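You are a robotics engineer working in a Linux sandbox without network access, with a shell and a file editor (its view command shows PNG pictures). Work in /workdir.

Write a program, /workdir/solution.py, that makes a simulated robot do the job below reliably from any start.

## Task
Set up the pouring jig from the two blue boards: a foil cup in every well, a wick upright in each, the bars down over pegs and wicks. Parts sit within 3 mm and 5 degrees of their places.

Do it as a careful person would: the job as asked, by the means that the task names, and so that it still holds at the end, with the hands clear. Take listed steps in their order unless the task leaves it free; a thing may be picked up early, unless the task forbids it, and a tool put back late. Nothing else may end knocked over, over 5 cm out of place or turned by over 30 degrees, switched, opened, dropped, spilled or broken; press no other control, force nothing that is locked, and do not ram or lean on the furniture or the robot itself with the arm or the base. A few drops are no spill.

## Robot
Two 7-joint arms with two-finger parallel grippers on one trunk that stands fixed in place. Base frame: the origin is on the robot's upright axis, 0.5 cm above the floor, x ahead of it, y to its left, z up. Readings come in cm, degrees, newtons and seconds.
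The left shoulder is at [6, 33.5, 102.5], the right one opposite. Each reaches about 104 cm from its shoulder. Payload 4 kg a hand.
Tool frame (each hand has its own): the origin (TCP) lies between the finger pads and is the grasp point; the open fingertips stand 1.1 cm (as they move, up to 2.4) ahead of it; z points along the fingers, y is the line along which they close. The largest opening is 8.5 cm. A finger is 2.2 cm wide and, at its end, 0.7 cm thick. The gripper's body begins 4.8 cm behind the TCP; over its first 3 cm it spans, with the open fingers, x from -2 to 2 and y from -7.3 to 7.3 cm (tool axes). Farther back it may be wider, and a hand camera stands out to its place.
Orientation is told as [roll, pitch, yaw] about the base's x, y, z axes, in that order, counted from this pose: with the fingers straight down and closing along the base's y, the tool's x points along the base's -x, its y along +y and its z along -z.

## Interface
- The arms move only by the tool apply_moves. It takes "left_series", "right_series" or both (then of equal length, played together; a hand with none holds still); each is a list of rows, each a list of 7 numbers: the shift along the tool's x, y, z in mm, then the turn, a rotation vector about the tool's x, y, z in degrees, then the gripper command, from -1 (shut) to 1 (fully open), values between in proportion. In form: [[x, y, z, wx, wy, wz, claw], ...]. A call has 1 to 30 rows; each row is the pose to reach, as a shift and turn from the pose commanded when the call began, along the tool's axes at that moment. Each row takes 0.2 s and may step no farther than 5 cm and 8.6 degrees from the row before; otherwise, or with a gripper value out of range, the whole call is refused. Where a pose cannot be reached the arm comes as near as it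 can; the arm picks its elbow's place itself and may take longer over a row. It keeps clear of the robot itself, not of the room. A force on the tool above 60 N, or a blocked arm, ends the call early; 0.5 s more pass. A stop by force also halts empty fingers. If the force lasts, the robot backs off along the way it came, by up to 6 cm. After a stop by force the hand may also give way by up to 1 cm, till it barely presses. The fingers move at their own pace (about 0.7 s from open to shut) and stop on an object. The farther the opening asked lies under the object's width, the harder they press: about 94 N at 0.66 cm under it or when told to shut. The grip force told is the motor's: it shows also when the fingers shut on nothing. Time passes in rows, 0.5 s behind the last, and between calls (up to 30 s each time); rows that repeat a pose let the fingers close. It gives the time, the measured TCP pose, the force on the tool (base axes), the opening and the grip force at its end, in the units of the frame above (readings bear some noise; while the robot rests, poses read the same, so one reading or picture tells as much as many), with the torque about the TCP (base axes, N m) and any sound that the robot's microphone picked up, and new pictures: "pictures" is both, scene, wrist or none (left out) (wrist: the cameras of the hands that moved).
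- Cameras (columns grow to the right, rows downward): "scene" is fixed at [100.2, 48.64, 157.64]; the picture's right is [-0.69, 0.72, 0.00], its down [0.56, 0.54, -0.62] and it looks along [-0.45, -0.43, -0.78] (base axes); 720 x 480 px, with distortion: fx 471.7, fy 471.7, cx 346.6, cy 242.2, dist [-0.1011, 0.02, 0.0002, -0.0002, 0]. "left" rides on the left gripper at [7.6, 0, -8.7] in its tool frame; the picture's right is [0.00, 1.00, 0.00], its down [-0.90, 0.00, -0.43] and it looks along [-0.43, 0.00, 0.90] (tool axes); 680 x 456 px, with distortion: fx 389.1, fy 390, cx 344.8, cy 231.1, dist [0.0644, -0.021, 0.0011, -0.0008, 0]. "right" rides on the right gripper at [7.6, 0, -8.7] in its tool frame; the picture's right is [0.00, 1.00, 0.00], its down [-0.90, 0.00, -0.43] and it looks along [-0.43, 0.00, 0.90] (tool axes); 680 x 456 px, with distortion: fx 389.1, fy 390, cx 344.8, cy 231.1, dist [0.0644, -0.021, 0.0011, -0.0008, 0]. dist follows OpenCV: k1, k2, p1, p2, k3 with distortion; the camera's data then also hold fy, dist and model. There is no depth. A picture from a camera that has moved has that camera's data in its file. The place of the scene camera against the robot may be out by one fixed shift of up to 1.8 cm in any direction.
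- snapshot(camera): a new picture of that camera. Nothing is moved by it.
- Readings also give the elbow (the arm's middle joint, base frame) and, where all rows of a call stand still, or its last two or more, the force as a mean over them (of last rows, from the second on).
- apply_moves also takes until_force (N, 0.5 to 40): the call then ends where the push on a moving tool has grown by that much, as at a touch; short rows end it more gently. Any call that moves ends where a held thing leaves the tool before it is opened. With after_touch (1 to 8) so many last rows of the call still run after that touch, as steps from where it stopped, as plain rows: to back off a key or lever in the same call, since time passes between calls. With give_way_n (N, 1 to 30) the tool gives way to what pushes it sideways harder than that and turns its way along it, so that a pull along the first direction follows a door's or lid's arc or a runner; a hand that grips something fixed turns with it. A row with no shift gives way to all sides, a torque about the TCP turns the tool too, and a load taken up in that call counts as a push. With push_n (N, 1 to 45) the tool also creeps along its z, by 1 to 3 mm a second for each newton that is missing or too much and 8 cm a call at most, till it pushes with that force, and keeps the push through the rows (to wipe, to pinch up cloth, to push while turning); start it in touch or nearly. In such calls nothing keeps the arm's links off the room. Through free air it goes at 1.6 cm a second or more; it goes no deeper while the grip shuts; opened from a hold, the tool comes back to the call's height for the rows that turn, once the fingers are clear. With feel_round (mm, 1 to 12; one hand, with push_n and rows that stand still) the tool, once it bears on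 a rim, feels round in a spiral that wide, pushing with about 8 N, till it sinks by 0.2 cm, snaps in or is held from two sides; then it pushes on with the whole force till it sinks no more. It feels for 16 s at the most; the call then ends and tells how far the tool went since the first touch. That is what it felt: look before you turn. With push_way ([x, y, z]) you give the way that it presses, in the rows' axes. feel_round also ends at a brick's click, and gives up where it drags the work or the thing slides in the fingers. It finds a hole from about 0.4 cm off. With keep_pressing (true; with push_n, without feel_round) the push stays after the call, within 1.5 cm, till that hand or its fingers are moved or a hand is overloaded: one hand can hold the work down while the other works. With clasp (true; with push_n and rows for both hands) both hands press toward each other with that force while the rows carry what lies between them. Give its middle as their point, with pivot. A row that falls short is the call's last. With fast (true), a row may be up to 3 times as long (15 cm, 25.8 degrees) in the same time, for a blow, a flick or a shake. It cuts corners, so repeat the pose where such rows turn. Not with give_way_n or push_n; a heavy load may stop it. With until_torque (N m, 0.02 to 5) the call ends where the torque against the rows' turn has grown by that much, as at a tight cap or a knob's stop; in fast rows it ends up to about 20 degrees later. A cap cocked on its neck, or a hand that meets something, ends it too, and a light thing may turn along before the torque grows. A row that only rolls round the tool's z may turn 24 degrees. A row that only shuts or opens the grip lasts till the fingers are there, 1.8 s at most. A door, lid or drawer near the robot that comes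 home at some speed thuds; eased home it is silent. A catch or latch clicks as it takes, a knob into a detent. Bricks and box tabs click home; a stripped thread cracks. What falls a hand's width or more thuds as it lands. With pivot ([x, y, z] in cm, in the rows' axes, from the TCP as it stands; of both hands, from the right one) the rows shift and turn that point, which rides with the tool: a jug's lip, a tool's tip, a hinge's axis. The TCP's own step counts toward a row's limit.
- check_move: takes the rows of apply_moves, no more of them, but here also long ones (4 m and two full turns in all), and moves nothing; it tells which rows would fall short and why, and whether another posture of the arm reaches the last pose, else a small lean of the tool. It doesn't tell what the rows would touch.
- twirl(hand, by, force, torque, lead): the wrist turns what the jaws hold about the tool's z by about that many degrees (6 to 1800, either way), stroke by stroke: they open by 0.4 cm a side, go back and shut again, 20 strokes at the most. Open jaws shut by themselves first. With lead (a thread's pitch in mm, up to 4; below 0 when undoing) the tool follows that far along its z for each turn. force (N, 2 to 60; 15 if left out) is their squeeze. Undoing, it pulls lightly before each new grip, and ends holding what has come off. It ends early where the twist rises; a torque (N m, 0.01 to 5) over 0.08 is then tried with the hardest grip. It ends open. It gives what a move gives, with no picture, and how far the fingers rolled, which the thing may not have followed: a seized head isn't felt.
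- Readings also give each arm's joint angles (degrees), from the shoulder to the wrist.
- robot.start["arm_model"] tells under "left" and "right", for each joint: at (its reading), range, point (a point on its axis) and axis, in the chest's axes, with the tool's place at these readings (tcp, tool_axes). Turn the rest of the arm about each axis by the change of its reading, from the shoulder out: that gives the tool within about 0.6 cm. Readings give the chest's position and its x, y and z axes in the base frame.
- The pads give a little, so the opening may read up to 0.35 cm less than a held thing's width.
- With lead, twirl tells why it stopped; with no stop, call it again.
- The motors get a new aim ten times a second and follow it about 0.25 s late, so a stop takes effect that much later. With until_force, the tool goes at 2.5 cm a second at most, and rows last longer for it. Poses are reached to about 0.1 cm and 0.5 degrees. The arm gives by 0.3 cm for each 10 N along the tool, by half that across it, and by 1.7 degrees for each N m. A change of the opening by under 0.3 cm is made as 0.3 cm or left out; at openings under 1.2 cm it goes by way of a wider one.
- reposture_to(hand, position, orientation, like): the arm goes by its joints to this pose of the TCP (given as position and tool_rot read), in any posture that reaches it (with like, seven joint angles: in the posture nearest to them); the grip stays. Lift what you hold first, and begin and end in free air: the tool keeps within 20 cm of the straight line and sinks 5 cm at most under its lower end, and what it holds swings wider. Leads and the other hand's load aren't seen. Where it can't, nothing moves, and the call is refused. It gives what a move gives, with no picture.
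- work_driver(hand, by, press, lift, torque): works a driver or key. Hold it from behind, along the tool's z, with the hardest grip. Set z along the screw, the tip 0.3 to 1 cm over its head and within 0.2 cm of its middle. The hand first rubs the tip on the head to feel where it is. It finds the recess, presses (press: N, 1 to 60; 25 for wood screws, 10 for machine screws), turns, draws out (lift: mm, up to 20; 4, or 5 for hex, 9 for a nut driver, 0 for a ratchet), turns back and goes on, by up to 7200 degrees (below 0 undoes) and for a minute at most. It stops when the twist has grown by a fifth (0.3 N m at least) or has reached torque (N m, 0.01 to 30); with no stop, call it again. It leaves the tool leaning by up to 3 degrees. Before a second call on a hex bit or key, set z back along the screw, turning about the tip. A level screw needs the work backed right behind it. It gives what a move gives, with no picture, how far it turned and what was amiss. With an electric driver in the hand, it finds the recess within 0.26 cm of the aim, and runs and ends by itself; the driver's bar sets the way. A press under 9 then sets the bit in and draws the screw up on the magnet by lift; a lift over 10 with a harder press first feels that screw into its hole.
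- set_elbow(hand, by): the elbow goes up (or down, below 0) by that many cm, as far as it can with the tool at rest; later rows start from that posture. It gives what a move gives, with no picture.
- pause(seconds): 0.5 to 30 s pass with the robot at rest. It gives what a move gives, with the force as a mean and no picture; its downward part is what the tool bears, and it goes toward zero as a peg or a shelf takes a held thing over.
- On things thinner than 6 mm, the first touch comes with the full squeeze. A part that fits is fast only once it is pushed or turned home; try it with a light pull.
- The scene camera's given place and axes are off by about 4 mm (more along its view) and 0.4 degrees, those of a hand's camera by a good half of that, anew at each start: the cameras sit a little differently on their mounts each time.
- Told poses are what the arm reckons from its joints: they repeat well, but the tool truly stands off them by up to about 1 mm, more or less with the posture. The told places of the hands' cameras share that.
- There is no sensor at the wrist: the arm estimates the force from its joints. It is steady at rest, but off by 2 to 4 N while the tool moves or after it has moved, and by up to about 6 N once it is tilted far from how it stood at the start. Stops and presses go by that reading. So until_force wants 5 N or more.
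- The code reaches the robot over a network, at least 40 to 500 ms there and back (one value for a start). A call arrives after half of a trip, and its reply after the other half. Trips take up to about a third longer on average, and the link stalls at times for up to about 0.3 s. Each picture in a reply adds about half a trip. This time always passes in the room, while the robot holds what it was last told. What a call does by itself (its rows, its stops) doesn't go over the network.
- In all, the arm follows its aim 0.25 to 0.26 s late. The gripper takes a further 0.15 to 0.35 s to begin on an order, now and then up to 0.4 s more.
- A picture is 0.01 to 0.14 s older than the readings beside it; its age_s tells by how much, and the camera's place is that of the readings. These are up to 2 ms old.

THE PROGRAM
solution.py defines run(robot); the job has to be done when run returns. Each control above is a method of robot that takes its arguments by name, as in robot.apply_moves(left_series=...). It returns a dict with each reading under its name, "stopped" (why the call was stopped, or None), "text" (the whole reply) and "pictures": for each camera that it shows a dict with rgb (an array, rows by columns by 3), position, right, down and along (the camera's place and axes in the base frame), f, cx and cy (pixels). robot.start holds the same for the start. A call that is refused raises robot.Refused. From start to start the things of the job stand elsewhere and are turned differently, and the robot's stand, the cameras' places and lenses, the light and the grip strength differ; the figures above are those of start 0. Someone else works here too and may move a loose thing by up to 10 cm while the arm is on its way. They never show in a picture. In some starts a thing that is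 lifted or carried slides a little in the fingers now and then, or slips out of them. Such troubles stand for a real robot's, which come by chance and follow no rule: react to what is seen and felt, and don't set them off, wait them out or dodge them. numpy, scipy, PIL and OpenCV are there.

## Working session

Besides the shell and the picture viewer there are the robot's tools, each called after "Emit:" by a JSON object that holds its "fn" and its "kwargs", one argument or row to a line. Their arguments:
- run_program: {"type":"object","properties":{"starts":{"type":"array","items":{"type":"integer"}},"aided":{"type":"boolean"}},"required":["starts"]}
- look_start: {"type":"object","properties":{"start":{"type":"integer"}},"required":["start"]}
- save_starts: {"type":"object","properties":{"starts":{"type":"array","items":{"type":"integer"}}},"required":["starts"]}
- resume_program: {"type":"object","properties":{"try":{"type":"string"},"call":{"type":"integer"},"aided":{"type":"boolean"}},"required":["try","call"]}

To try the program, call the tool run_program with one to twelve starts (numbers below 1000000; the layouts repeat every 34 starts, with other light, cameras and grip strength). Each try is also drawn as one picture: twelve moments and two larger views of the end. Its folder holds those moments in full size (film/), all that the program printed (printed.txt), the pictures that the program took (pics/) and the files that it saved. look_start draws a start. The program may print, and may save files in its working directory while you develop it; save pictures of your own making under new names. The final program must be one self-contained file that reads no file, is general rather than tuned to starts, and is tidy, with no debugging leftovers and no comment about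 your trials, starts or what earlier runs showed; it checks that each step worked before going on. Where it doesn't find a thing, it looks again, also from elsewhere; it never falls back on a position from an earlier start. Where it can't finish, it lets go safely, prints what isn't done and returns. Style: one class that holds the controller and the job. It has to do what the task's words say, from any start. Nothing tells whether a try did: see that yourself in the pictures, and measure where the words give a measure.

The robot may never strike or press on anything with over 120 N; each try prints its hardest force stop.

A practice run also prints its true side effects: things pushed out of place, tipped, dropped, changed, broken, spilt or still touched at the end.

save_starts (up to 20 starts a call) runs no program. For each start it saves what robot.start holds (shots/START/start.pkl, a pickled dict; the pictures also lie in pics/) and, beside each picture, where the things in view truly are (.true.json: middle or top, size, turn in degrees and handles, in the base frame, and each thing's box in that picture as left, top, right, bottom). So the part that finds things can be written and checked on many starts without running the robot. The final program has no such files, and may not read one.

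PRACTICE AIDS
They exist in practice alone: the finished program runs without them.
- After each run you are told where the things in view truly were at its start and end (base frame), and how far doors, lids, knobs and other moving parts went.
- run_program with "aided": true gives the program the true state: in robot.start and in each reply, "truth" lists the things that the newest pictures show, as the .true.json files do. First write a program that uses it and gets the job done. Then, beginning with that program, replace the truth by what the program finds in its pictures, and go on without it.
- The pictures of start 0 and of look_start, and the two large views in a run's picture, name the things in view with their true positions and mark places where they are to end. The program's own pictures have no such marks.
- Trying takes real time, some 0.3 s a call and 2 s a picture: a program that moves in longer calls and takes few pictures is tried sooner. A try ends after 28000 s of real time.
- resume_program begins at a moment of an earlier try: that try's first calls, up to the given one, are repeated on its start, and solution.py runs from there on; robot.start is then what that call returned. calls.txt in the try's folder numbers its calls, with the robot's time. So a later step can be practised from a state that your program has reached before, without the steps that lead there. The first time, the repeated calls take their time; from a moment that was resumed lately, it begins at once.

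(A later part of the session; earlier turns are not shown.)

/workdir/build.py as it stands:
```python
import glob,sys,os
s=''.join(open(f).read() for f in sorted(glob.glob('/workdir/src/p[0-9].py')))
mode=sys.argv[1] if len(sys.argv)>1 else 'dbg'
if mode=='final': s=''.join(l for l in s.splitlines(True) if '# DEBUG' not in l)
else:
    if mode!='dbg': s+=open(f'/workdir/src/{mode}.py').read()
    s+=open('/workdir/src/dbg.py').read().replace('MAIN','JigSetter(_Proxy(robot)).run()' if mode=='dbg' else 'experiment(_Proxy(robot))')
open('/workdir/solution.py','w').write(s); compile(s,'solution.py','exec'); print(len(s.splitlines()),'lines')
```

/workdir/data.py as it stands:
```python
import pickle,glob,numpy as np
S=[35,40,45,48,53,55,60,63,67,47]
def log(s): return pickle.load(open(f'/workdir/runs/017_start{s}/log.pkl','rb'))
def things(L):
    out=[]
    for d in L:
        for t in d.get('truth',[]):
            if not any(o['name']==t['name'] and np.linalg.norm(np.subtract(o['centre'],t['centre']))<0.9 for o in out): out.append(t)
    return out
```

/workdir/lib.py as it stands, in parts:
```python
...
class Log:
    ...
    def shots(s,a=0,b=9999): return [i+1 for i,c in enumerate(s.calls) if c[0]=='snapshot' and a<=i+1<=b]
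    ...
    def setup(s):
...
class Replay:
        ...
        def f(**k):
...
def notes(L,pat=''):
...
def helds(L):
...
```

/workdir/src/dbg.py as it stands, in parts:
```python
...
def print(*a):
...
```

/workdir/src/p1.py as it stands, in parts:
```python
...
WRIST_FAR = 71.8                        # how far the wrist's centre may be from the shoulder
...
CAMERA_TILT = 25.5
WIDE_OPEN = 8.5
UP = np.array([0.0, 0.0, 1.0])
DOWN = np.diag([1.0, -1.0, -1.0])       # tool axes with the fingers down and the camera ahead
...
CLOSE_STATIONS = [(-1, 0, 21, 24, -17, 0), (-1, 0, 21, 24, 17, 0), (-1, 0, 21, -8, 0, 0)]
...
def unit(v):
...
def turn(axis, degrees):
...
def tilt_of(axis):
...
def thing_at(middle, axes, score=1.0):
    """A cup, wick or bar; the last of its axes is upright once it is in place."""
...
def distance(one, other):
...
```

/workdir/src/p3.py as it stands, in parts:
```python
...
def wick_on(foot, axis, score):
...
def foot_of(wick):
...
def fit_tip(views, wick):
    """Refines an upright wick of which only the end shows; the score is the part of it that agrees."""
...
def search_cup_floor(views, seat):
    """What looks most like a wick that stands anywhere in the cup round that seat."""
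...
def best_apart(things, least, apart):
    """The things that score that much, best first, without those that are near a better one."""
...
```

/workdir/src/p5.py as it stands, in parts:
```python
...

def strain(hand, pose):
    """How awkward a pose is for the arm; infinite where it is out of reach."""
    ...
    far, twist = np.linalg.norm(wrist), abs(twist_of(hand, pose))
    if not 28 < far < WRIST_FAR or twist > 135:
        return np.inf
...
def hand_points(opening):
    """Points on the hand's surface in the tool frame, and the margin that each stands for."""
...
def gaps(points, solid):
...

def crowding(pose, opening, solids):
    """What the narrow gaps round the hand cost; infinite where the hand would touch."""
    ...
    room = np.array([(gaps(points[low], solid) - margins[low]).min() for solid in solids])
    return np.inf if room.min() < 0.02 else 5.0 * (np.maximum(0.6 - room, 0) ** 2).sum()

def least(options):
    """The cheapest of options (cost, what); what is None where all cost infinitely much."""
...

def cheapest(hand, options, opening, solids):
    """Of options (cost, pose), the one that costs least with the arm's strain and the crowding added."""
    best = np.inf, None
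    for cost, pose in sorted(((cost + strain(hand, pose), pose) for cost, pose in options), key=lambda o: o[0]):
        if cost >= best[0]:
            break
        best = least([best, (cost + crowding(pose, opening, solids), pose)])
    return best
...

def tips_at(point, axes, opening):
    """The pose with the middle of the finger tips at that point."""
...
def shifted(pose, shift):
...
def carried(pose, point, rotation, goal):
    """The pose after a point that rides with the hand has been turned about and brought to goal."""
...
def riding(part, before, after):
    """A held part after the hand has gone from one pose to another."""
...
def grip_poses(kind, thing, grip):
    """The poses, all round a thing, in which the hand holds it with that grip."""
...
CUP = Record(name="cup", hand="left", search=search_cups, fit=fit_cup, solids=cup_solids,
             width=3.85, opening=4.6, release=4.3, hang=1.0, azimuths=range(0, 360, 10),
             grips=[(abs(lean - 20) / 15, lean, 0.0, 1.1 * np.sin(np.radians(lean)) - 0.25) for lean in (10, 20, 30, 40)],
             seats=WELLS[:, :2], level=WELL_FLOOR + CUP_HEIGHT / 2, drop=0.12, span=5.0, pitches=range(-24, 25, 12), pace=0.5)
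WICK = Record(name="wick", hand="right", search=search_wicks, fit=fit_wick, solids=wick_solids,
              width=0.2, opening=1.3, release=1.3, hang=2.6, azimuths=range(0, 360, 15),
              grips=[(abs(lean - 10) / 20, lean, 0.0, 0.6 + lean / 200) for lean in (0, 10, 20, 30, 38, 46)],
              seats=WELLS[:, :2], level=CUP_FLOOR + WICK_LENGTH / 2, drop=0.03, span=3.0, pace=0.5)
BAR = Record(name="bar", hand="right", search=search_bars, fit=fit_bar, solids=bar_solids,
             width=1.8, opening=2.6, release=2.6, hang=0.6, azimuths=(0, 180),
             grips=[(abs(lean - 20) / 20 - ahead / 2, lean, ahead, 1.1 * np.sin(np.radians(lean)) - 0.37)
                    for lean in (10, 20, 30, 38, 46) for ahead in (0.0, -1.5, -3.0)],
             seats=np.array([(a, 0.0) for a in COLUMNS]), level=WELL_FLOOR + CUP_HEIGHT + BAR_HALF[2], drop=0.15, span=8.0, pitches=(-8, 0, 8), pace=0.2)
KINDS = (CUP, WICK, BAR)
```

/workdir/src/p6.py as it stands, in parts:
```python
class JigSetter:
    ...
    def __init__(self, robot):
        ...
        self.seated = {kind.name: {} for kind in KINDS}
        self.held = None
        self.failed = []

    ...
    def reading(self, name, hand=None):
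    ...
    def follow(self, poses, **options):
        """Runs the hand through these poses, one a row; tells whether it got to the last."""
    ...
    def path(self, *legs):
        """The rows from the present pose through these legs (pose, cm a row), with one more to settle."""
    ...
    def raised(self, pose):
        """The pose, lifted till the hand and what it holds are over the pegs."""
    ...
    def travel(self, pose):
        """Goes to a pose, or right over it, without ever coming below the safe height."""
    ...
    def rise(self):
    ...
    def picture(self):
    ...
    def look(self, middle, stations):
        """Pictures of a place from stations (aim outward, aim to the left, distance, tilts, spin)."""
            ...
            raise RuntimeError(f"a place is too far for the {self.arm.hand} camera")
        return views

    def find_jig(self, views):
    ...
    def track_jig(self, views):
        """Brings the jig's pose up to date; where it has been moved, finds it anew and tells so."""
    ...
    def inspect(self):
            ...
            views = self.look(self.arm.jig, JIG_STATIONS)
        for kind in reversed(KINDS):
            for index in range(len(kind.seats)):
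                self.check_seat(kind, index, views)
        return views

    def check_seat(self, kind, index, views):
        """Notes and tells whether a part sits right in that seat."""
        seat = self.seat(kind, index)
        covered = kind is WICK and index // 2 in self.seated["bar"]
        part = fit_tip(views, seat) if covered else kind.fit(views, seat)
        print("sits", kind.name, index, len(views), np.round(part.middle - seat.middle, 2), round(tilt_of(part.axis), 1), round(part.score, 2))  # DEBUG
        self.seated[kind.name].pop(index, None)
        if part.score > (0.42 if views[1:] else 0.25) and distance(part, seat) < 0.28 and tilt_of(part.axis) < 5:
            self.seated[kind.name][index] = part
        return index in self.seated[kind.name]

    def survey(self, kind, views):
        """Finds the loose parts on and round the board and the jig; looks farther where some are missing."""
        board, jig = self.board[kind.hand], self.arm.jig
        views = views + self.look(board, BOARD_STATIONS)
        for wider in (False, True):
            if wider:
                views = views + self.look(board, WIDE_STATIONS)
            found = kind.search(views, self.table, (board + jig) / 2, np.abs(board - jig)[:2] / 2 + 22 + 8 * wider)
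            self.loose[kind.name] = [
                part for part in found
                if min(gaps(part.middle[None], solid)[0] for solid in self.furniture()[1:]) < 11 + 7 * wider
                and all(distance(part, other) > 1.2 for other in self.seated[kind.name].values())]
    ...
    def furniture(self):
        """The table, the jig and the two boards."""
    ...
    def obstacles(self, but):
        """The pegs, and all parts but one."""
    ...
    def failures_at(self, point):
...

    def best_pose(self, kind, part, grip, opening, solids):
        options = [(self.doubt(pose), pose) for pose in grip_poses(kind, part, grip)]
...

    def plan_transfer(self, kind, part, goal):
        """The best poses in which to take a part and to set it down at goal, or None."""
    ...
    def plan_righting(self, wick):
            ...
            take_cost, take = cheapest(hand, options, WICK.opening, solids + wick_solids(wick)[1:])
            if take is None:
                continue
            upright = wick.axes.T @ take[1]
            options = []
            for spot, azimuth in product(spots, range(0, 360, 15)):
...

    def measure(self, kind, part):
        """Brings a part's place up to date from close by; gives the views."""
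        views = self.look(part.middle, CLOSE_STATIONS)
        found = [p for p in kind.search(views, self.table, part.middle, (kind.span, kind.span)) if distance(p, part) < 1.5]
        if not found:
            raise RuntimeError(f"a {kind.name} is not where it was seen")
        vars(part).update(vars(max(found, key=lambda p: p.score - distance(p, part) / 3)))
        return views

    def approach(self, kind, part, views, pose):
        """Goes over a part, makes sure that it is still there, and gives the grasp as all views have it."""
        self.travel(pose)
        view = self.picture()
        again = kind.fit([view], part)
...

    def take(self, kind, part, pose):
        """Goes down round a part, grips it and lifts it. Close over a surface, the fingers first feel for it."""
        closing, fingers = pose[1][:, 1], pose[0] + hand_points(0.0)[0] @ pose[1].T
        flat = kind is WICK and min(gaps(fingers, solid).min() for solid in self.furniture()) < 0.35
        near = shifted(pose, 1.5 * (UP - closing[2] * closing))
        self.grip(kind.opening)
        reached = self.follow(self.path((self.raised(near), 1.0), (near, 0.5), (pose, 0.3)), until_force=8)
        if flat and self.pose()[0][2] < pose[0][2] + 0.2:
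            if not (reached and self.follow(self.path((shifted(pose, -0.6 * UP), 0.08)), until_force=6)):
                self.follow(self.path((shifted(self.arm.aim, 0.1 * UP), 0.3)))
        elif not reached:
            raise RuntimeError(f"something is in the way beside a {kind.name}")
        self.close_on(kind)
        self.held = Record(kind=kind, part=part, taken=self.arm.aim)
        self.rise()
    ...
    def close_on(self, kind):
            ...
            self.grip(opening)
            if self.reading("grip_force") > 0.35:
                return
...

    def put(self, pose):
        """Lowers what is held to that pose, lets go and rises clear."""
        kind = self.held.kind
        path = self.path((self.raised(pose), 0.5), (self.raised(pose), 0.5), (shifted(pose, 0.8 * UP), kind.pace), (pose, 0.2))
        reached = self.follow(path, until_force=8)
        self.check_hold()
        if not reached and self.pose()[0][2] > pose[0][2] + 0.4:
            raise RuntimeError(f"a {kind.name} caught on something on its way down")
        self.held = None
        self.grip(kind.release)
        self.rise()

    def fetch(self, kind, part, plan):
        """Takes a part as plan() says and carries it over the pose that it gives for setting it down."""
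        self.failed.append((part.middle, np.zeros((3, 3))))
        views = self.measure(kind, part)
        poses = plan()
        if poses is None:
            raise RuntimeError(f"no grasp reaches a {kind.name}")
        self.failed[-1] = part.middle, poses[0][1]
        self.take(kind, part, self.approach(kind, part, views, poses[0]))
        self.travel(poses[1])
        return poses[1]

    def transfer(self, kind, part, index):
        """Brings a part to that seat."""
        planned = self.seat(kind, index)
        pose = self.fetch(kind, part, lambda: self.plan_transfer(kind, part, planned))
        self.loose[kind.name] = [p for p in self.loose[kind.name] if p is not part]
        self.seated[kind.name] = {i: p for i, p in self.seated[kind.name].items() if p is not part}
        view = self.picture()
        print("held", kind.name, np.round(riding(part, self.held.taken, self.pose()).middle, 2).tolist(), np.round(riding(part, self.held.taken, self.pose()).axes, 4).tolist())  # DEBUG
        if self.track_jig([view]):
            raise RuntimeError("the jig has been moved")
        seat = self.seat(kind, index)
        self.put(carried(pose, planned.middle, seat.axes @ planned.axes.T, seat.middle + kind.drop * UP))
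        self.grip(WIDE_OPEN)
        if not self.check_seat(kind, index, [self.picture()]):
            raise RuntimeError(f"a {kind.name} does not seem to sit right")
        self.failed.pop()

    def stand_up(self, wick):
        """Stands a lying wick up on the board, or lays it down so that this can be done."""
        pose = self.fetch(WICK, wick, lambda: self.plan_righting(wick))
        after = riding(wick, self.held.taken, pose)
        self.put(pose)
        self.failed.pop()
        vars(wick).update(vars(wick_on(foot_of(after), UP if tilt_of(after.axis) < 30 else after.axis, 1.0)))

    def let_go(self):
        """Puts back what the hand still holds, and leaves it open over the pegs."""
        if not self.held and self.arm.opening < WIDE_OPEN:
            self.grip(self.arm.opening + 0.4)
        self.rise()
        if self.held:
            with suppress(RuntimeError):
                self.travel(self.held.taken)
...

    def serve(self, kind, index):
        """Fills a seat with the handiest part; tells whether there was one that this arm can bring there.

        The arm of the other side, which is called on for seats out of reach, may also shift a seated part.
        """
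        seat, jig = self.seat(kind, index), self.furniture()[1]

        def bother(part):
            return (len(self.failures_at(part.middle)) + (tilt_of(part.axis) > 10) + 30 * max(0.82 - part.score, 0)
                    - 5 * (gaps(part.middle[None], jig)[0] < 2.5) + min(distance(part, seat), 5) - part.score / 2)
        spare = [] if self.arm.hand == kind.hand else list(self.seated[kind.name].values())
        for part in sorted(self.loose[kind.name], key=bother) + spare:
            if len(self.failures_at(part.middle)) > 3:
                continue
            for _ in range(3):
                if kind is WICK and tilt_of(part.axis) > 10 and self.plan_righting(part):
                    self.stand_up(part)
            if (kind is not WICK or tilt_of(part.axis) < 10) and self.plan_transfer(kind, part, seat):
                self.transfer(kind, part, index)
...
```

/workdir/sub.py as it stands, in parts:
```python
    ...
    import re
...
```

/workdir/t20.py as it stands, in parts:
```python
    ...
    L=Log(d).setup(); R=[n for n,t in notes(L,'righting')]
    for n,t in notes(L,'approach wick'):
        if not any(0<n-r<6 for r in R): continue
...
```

```bash
cd /workdir && python3 - <<'E'
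from sub import *
put('p5','slid','''
def between_pads(part, pose):
    """A held part as the pads centre and align it: with its y along theirs."""
    closing = pose[1][:, 1]
    way = unit(np.cross(closing, part.axis))
    return thing_at(part.middle - closing * ((part.middle - pose[0]) @ closing),
                    np.stack([way, closing, np.cross(way, closing)], 1), part.score)


def slid(kind, view, part):
    """A held part as that view shows it, wherever it may have slid or turned to between the pads."""
    way, closing, _ = part.axes.T
    fits = [kind.fit([view], thing_at(part.middle + shift * way, turn(closing, pitch) @ part.axes), held=True)
            for shift, pitch in product(np.linspace(-1.6, 1.6, 11), kind.pitches)]
    return max(fits, key=lambda f: f.score - distance(f, part) / 15 - min(1.3 * np.linalg.norm(f.axis - part.axis), 0.27),
               default=part)
''')
sub('p5',("span=3.0, pace=0.5","span=3.0, pitches=(), pace=0.5, push=8"),("12), pace=0.5","12), pace=0.5, push=8"),("pace=0.2)","pace=0.2, push=28)"))
put('p6','check_seat','''
    def check_seat(self, kind, index, views):
        """Notes and tells whether a part sits right in that seat. One view alone gives a rough check."""
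        seat, rough = self.seat(kind, index), len(views) == 1
        if kind is WICK and not rough:
            part = (fit_tip if index // 2 in self.seated["bar"] else search_cup_floor)(views, seat)
        else:
            part = kind.fit(views, seat)
        print("sits", kind.name, index, len(views), np.round(part.middle - seat.middle, 2), round(tilt_of(part.axis), 1), round(part.score, 2))  # DEBUG
        self.seated[kind.name].pop(index, None)
        if part.score > (0.25 if rough else 0.42):
            if distance(part, seat) < kind.slack + 0.1 * rough and tilt_of(part.axis) < 5 + 5 * rough:
                self.seated[kind.name][index] = part
            elif kind is WICK:
                self.astray.append(thing_at(part.middle, part.axes))
        return index in self.seated[kind.name]
''')
sub('p6',("""        for kind in reversed(KINDS):
            for index in range(len(kind.seats)):
                self.check_seat(kind, index, views)
""","""        self.astray = []
        for kind in reversed(KINDS):
            for index in range(len(kind.seats)):
                self.check_seat(kind, index, views)
"""),
("        self.held = None\n        self.failed = []","        self.astray = []                # wicks that stand off the middle of their cups\n        self.failed = []                # grasps that came to nothing\n        self.held = None"),
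("""            self.loose[kind.name] = [
                part for part in found
""","""            self.loose[kind.name] = [
                part for part in best_apart(found + self.astray * (kind is WICK), 0.0, 0.9)
"""))
put('p6','best_pose','''
    def best_pose(self, hand, kind, part, grip, opening, solids):
        return cheapest(hand, [(self.doubt(pose), pose) for pose in grip_poses(kind, part, grip)], opening, solids)
''')
put('p6','plan_transfer','''
    def plan_transfer(self, hand, kind, part, goal):
        """The best poses in which to take a part and to set it down at goal, or None."""
        solids, plans = self.furniture() + self.obstacles(part), []
        for grip in kind.grips:
            take_cost, take = self.best_pose(hand, kind, part, grip, kind.opening, solids)
            put_cost, put = self.best_pose(hand, kind, goal, grip, kind.release, solids)
            plans.append((grip[0] + take_cost + put_cost, (take, put)))
        return least(plans)[1]

    def plan_seating(self, kind, part, seat):
        """The pose, near the present one, that brings the held part from where it is into its seat."""
        turns = [seat.axes @ turn(UP, azimuth) @ part.axes.T for azimuth in kind.azimuths]
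        options = [(10 * np.linalg.norm(rotation - np.eye(3)),
                    carried(self.pose(), part.middle, rotation, seat.middle + kind.drop * UP)) for rotation in turns]
        pose = cheapest(self.arm.hand, options, kind.release, self.furniture() + self.obstacles(None), 0.25)[1]
        if pose is None:
            raise RuntimeError(f"the {kind.name} cannot be seated as it is held")
        return pose
''')
sub('p5',("def cheapest(hand, options, opening, solids):","def cheapest(hand, options, opening, solids, leeway=0.0):"),
("cost + strain(hand, pose), pose) for cost","cost + strain(hand, pose, 3 * leeway), pose) for cost"),
("crowding(pose, opening, solids), pose)","crowding(pose, opening, solids, leeway), pose)"),
("def crowding(pose, opening, solids):","def crowding(pose, opening, solids, leeway):"),("room.min() < 0.02 else","room.min() < 0.02 - leeway else"),
("def strain(hand, pose):","def strain(hand, pose, leeway=0.0):"),
("if not 28 < far < WRIST_FAR or twist > 135:","if not 28 < far < WRIST_FAR + leeway or twist > 135 + 4 * leeway:"),
("> 108:","> 108 + 2 * leeway:"))
put('p6','measure','''
    def measure(self, kind, part):
        """Brings a part's place up to date from close by; gives the views."""
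        views = self.look(part.middle, CLOSE_STATIONS)
        found = kind.search(views, self.table, part.middle, (kind.span, kind.span))
        if not lies(kind, part):
            found += best_apart([kind.fit(views, part)], 0.45 if kind is WICK else 0.75, 0.0)
        found = [p for p in found if distance(p, part) < 1.5]
        if not found:
            raise RuntimeError(f"a {kind.name} is not where it was seen")
        vars(part).update(vars(max(found, key=lambda p: p.score - distance(p, part) / 3)))
        return views
''')
put('p6','approach','''
    def approach(self, kind, part, pose):
        """Goes over a part and makes sure that it is still there."""
        self.travel(pose)
        again = kind.fit([self.picture()], part)
        print("approach", kind.name, np.round(part.middle, 2), round(part.score, 2), np.round(again.middle - part.middle, 2), round(again.score, 2), round(tilt_of(-pose[1][:, 2])))  # DEBUG
        if again.score < 0.35 or distance(again, part) > 1.0:
            raise RuntimeError(f"a {kind.name} has been moved")
''')
put('p6','take','''
    def take(self, kind, part, pose):
        """Goes down round a part, grips it and lifts it."""
        closing = pose[1][:, 1]
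        near = shifted(pose, 1.5 * (UP - closing[2] * closing))
        self.grip(kind.opening)
        self.follow(self.path((self.raised(near), 1.0), (near, 0.5), (pose, 0.3)), until_force=8)
        if np.linalg.norm(self.pose()[0] - pose[0]) > 0.3:
            raise RuntimeError(f"something is in the way beside a {kind.name}")
        self.close_on(kind)
        self.held = Record(kind=kind, taken=self.pose())
        self.rise()
        self.check_hold()
''')
put('p6','put','''
    def put(self, pose):
        """Lowers what is held to that pose, lets go and rises clear."""
        kind, near = self.held.kind, shifted(pose, 0.7 * UP)
        self.travel(pose)
        if self.follow(self.path((near, kind.pace)), until_force=kind.push) or self.pose()[0][2] < near[0][2] + 0.5:
            self.follow(self.path((pose, 0.2)) + [pose], until_force=7)
        self.check_hold()
        print("put", kind.name, np.round(self.pose()[0] - pose[0], 2), self.reading("wrist_force"))  # DEBUG
        if self.pose()[0][2] > near[0][2] + 0.2:
            raise RuntimeError(f"a {kind.name} caught on something on its way down")
        self.held = None
        self.grip(kind.release)
        self.rise()
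''')
put('p6','fetch','''
    def fetch(self, kind, part, plan):
        """Takes a part as plan() says and carries it over the pose that this gives for setting it down.

        Gives that pose, or None where there is no plan.
        """
        self.failed.append((part.middle, np.zeros((3, 3))))
        self.measure(kind, part)
        poses = plan()
        if poses is None:
            return None
        self.failed[-1] = part.middle, poses[0][1]
        self.approach(kind, part, poses[0])
        self.take(kind, part, poses[0])
        self.travel(poses[1])
        return poses[1]
''')
sub('p6',('''        """Brings a part's place up to date from close by; gives the views."""''','''        """Brings a part's place up to date from close by."""'''),("/ 3)))\n        return views","/ 3)))"))
put('p6','transfer','''
    def transfer(self, kind, part, index):
        """Brings a part to that seat; tells whether a way to do so was found."""
        if not self.fetch(kind, part, lambda: self.plan_transfer(self.arm.hand, kind, part, self.seat(kind, index))):
            return False
        self.loose[kind.name] = [p for p in self.loose[kind.name] if p is not part]
        self.seated[kind.name] = {i: p for i, p in self.seated[kind.name].items() if p is not part}
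        view, over = self.picture(), self.pose()
        print("held", kind.name, np.round(riding(part, self.held.taken, over).middle, 2).tolist(), np.round(riding(part, self.held.taken, over).axes, 4).tolist())  # DEBUG
        part = slid(kind, view, between_pads(riding(part, self.held.taken, over), over))
        print("slid", np.round(part.middle, 2), round(tilt_of(part.axis), 1), round(part.score, 2))  # DEBUG
        if part.score < 0.5:
            self.held = self.held if self.reading("grip_force") > FELT else None
            raise RuntimeError(f"the {kind.name} is not in the fingers as it was taken")
        self.track_jig([view])
        self.put(self.plan_seating(kind, riding(between_pads(part, over), over, self.pose()), self.seat(kind, index)))
        self.grip(WIDE_OPEN)
        if not self.check_seat(kind, index, [self.picture()]):
            raise RuntimeError(f"a {kind.name} does not seem to sit right")
        self.failed.pop()
        return True
''')
put('p6','stand_up','''
    def stand_up(self, wick):
        """Stands a lying wick up on the board, if need be after laying it down handier; tells whether it stands."""
        for _ in range(3):
            pose = self.fetch(WICK, wick, lambda: self.plan_righting(wick))
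            if pose is None:
                break
            after = riding(wick, self.held.taken, pose)
            self.put(pose)
            self.failed.pop()
            vars(wick).update(vars(wick_on(foot_of(after), UP if tilt_of(after.axis) < 30 else after.axis, 1.0)))
            if not lies(WICK, wick):
                return True
        return False
''')
put('p6','serve','''
    def serve(self, kind, index):
        """Fills a seat with the handiest part; tells whether there was one that this arm can bring there.

        For a seat that the arm on the parts' side cannot reach, the other arm may also take a seated part.
        """
        seat, jig = self.seat(kind, index), self.furniture()[1]
        reaches = {hand: self.plan_transfer(hand, kind, seat, seat) for hand in {kind.hand, self.arm.hand}}
        if not reaches[self.arm.hand]:
            return False

        def bother(part):
            return (len(self.failures_at(part.middle)) + lies(kind, part) + 30 * max(0.78 - part.score, 0)
                    - 5 * (gaps(part.middle[None], jig)[0] < 2.5) + min(distance(part, seat), 5) - part.score / 2)
        spare = [] if reaches[kind.hand] else list(self.seated[kind.name].values())
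        return any((not lies(kind, part) or self.stand_up(part)) and self.transfer(kind, part, index)
                   for part in sorted(self.loose[kind.name], key=bother) + spare if len(self.failures_at(part.middle)) < 5)
''')
sub('p6',('''            if self.reading("grip_force") > 0.35:''','''            if self.reading("grip_force") > FELT:'''),
("""            if take is None:
                continue
""","""            if take is None:
                continue
            take = sunk(take, solids[:4])
"""),("- 5 * (gaps(part.middle[None], jig)[0] < 2.5)","- 5 * (gaps(part.middle[None] - 2.5 * UP, jig)[0] < 0.5)"))
sub('p5',("def tips_at(",'''def sunk(pose, surfaces):
    """The pose lowered till the shut fingers just touch a surface, if that takes under 4 mm."""
    points = pose[0] + hand_points(0.0)[0] @ pose[1].T
    depths = [d for d in np.arange(0.0, 0.4, 0.02) if min(gaps(points - d * UP, s).min() for s in surfaces) < 0.02]
    return shifted(pose, -min(depths, default=0.0) * UP)


def tips_at('''),("KINDS = (CUP, WICK, BAR)",'''KINDS = (CUP, WICK, BAR)


def lies(kind, part):
    return kind is WICK and tilt_of(part.axis) > 10'''))
sub('p1',("WIDE_OPEN = 8.5","WIDE_OPEN = 8.5\nFELT = 0.35                             # the least grip force that stands out from the noise"))
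E
python3 build.py; cat > t23.py <<'E'
from lib import *
for d in ('019_start78','019_start94','019_start87'):
    L=Log(d).setup(); N=sorted({n for n,t in notes(L,'sits wick 0 [2-9]')}); W=[n for n,k,p in helds(L) if k is WICK]
    for n in (max(m for m in N if m<W[0]),min(m for m in N if m>W[-1])):
        V=[L.view(m) for m in L.shots(0,n)[-5:]]; o=[]; t0=time.time()
        for i in range(8):
            s=L.seat(WICK,i); a=search_cup_floor(V,s); b=search_cup_floor(V,thing_at(s.middle+[.5,-.5,0],s.axes)); o.append('%.2f/%.2f:%.2f'%(a.score,b.score,distance(a,b)))
        print(d[9:],n,*o,round(time.time()-t0))
E
python3 t23.py
```

```text
1413 lines
78 272 0.22/0.24:2.30 0.27/0.27:0.00 0.22/0.22:0.00 0.25/0.25:0.00 0.21/0.21:0.00 0.21/0.24:0.22 0.22/0.22:2.15 0.24/0.24:0.00 1
78 430 0.68/0.68:0.00 0.64/0.63:0.00 0.57/0.57:0.00 0.64/0.64:0.00 0.54/0.54:0.00 0.64/0.62:0.00 0.69/0.69:0.00 0.57/0.57:0.00 1
94 323 0.29/0.29:0.00 0.28/0.28:0.39 0.31/0.27:1.20 0.24/0.27:1.31 0.25/0.22:2.11 0.22/0.22:0.00 0.29/0.31:1.12 0.23/0.22:1.28 1
94 591 0.68/0.68:0.00 0.64/0.63:0.00 0.73/0.73:0.00 0.77/0.76:0.00 0.70/0.69:0.00 0.66/0.66:0.00 0.81/0.81:0.00 0.63/0.63:0.00 1
87 352 0.29/0.29:0.00 0.33/0.33:0.04 0.22/0.30:1.13 0.33/0.22:1.17 0.20/0.23:0.49 0.27/0.31:1.07 0.27/0.27:0.00 0.36/0.36:0.00 1
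87 545 0.73/0.73:0.00 0.67/0.67:0.00 0.61/0.61:0.00 0.76/0.76:0.00 0.73/0.73:0.00 0.82/0.82:0.00 0.72/0.72:0.00 0.67/0.66:0.00 1
```

```bash
cd /workdir && python3 - <<'E'
from sub import *
sub('p5',("span=5.0,","slack=0.28, span=5.0,"),("span=3.0,","slack=0.2, span=3.0,"),("span=8.0,","slack=0.28, span=8.0,"))
sub('p6',("""        seat, rough = self.seat(kind, index), len(views) == 1
        if kind is WICK and not rough:
            part = (fit_tip if index // 2 in self.seated["bar"] else search_cup_floor)(views, seat)
""","""        seat, rough = self.seat(kind, index), len(views) == 1
        covered = kind is WICK and index // 2 in self.seated["bar"]
        if kind is WICK and not rough:
            part = fit_tip(views, seat) if covered else search_cup_floor(views, seat)
"""),("0.25 if rough else 0.42","0.25 if rough else 0.45"),("kind.slack + 0.1 * rough","kind.slack + 0.1 * (rough or covered)"))
E
python3 build.py
```

```text
1414 lines
```

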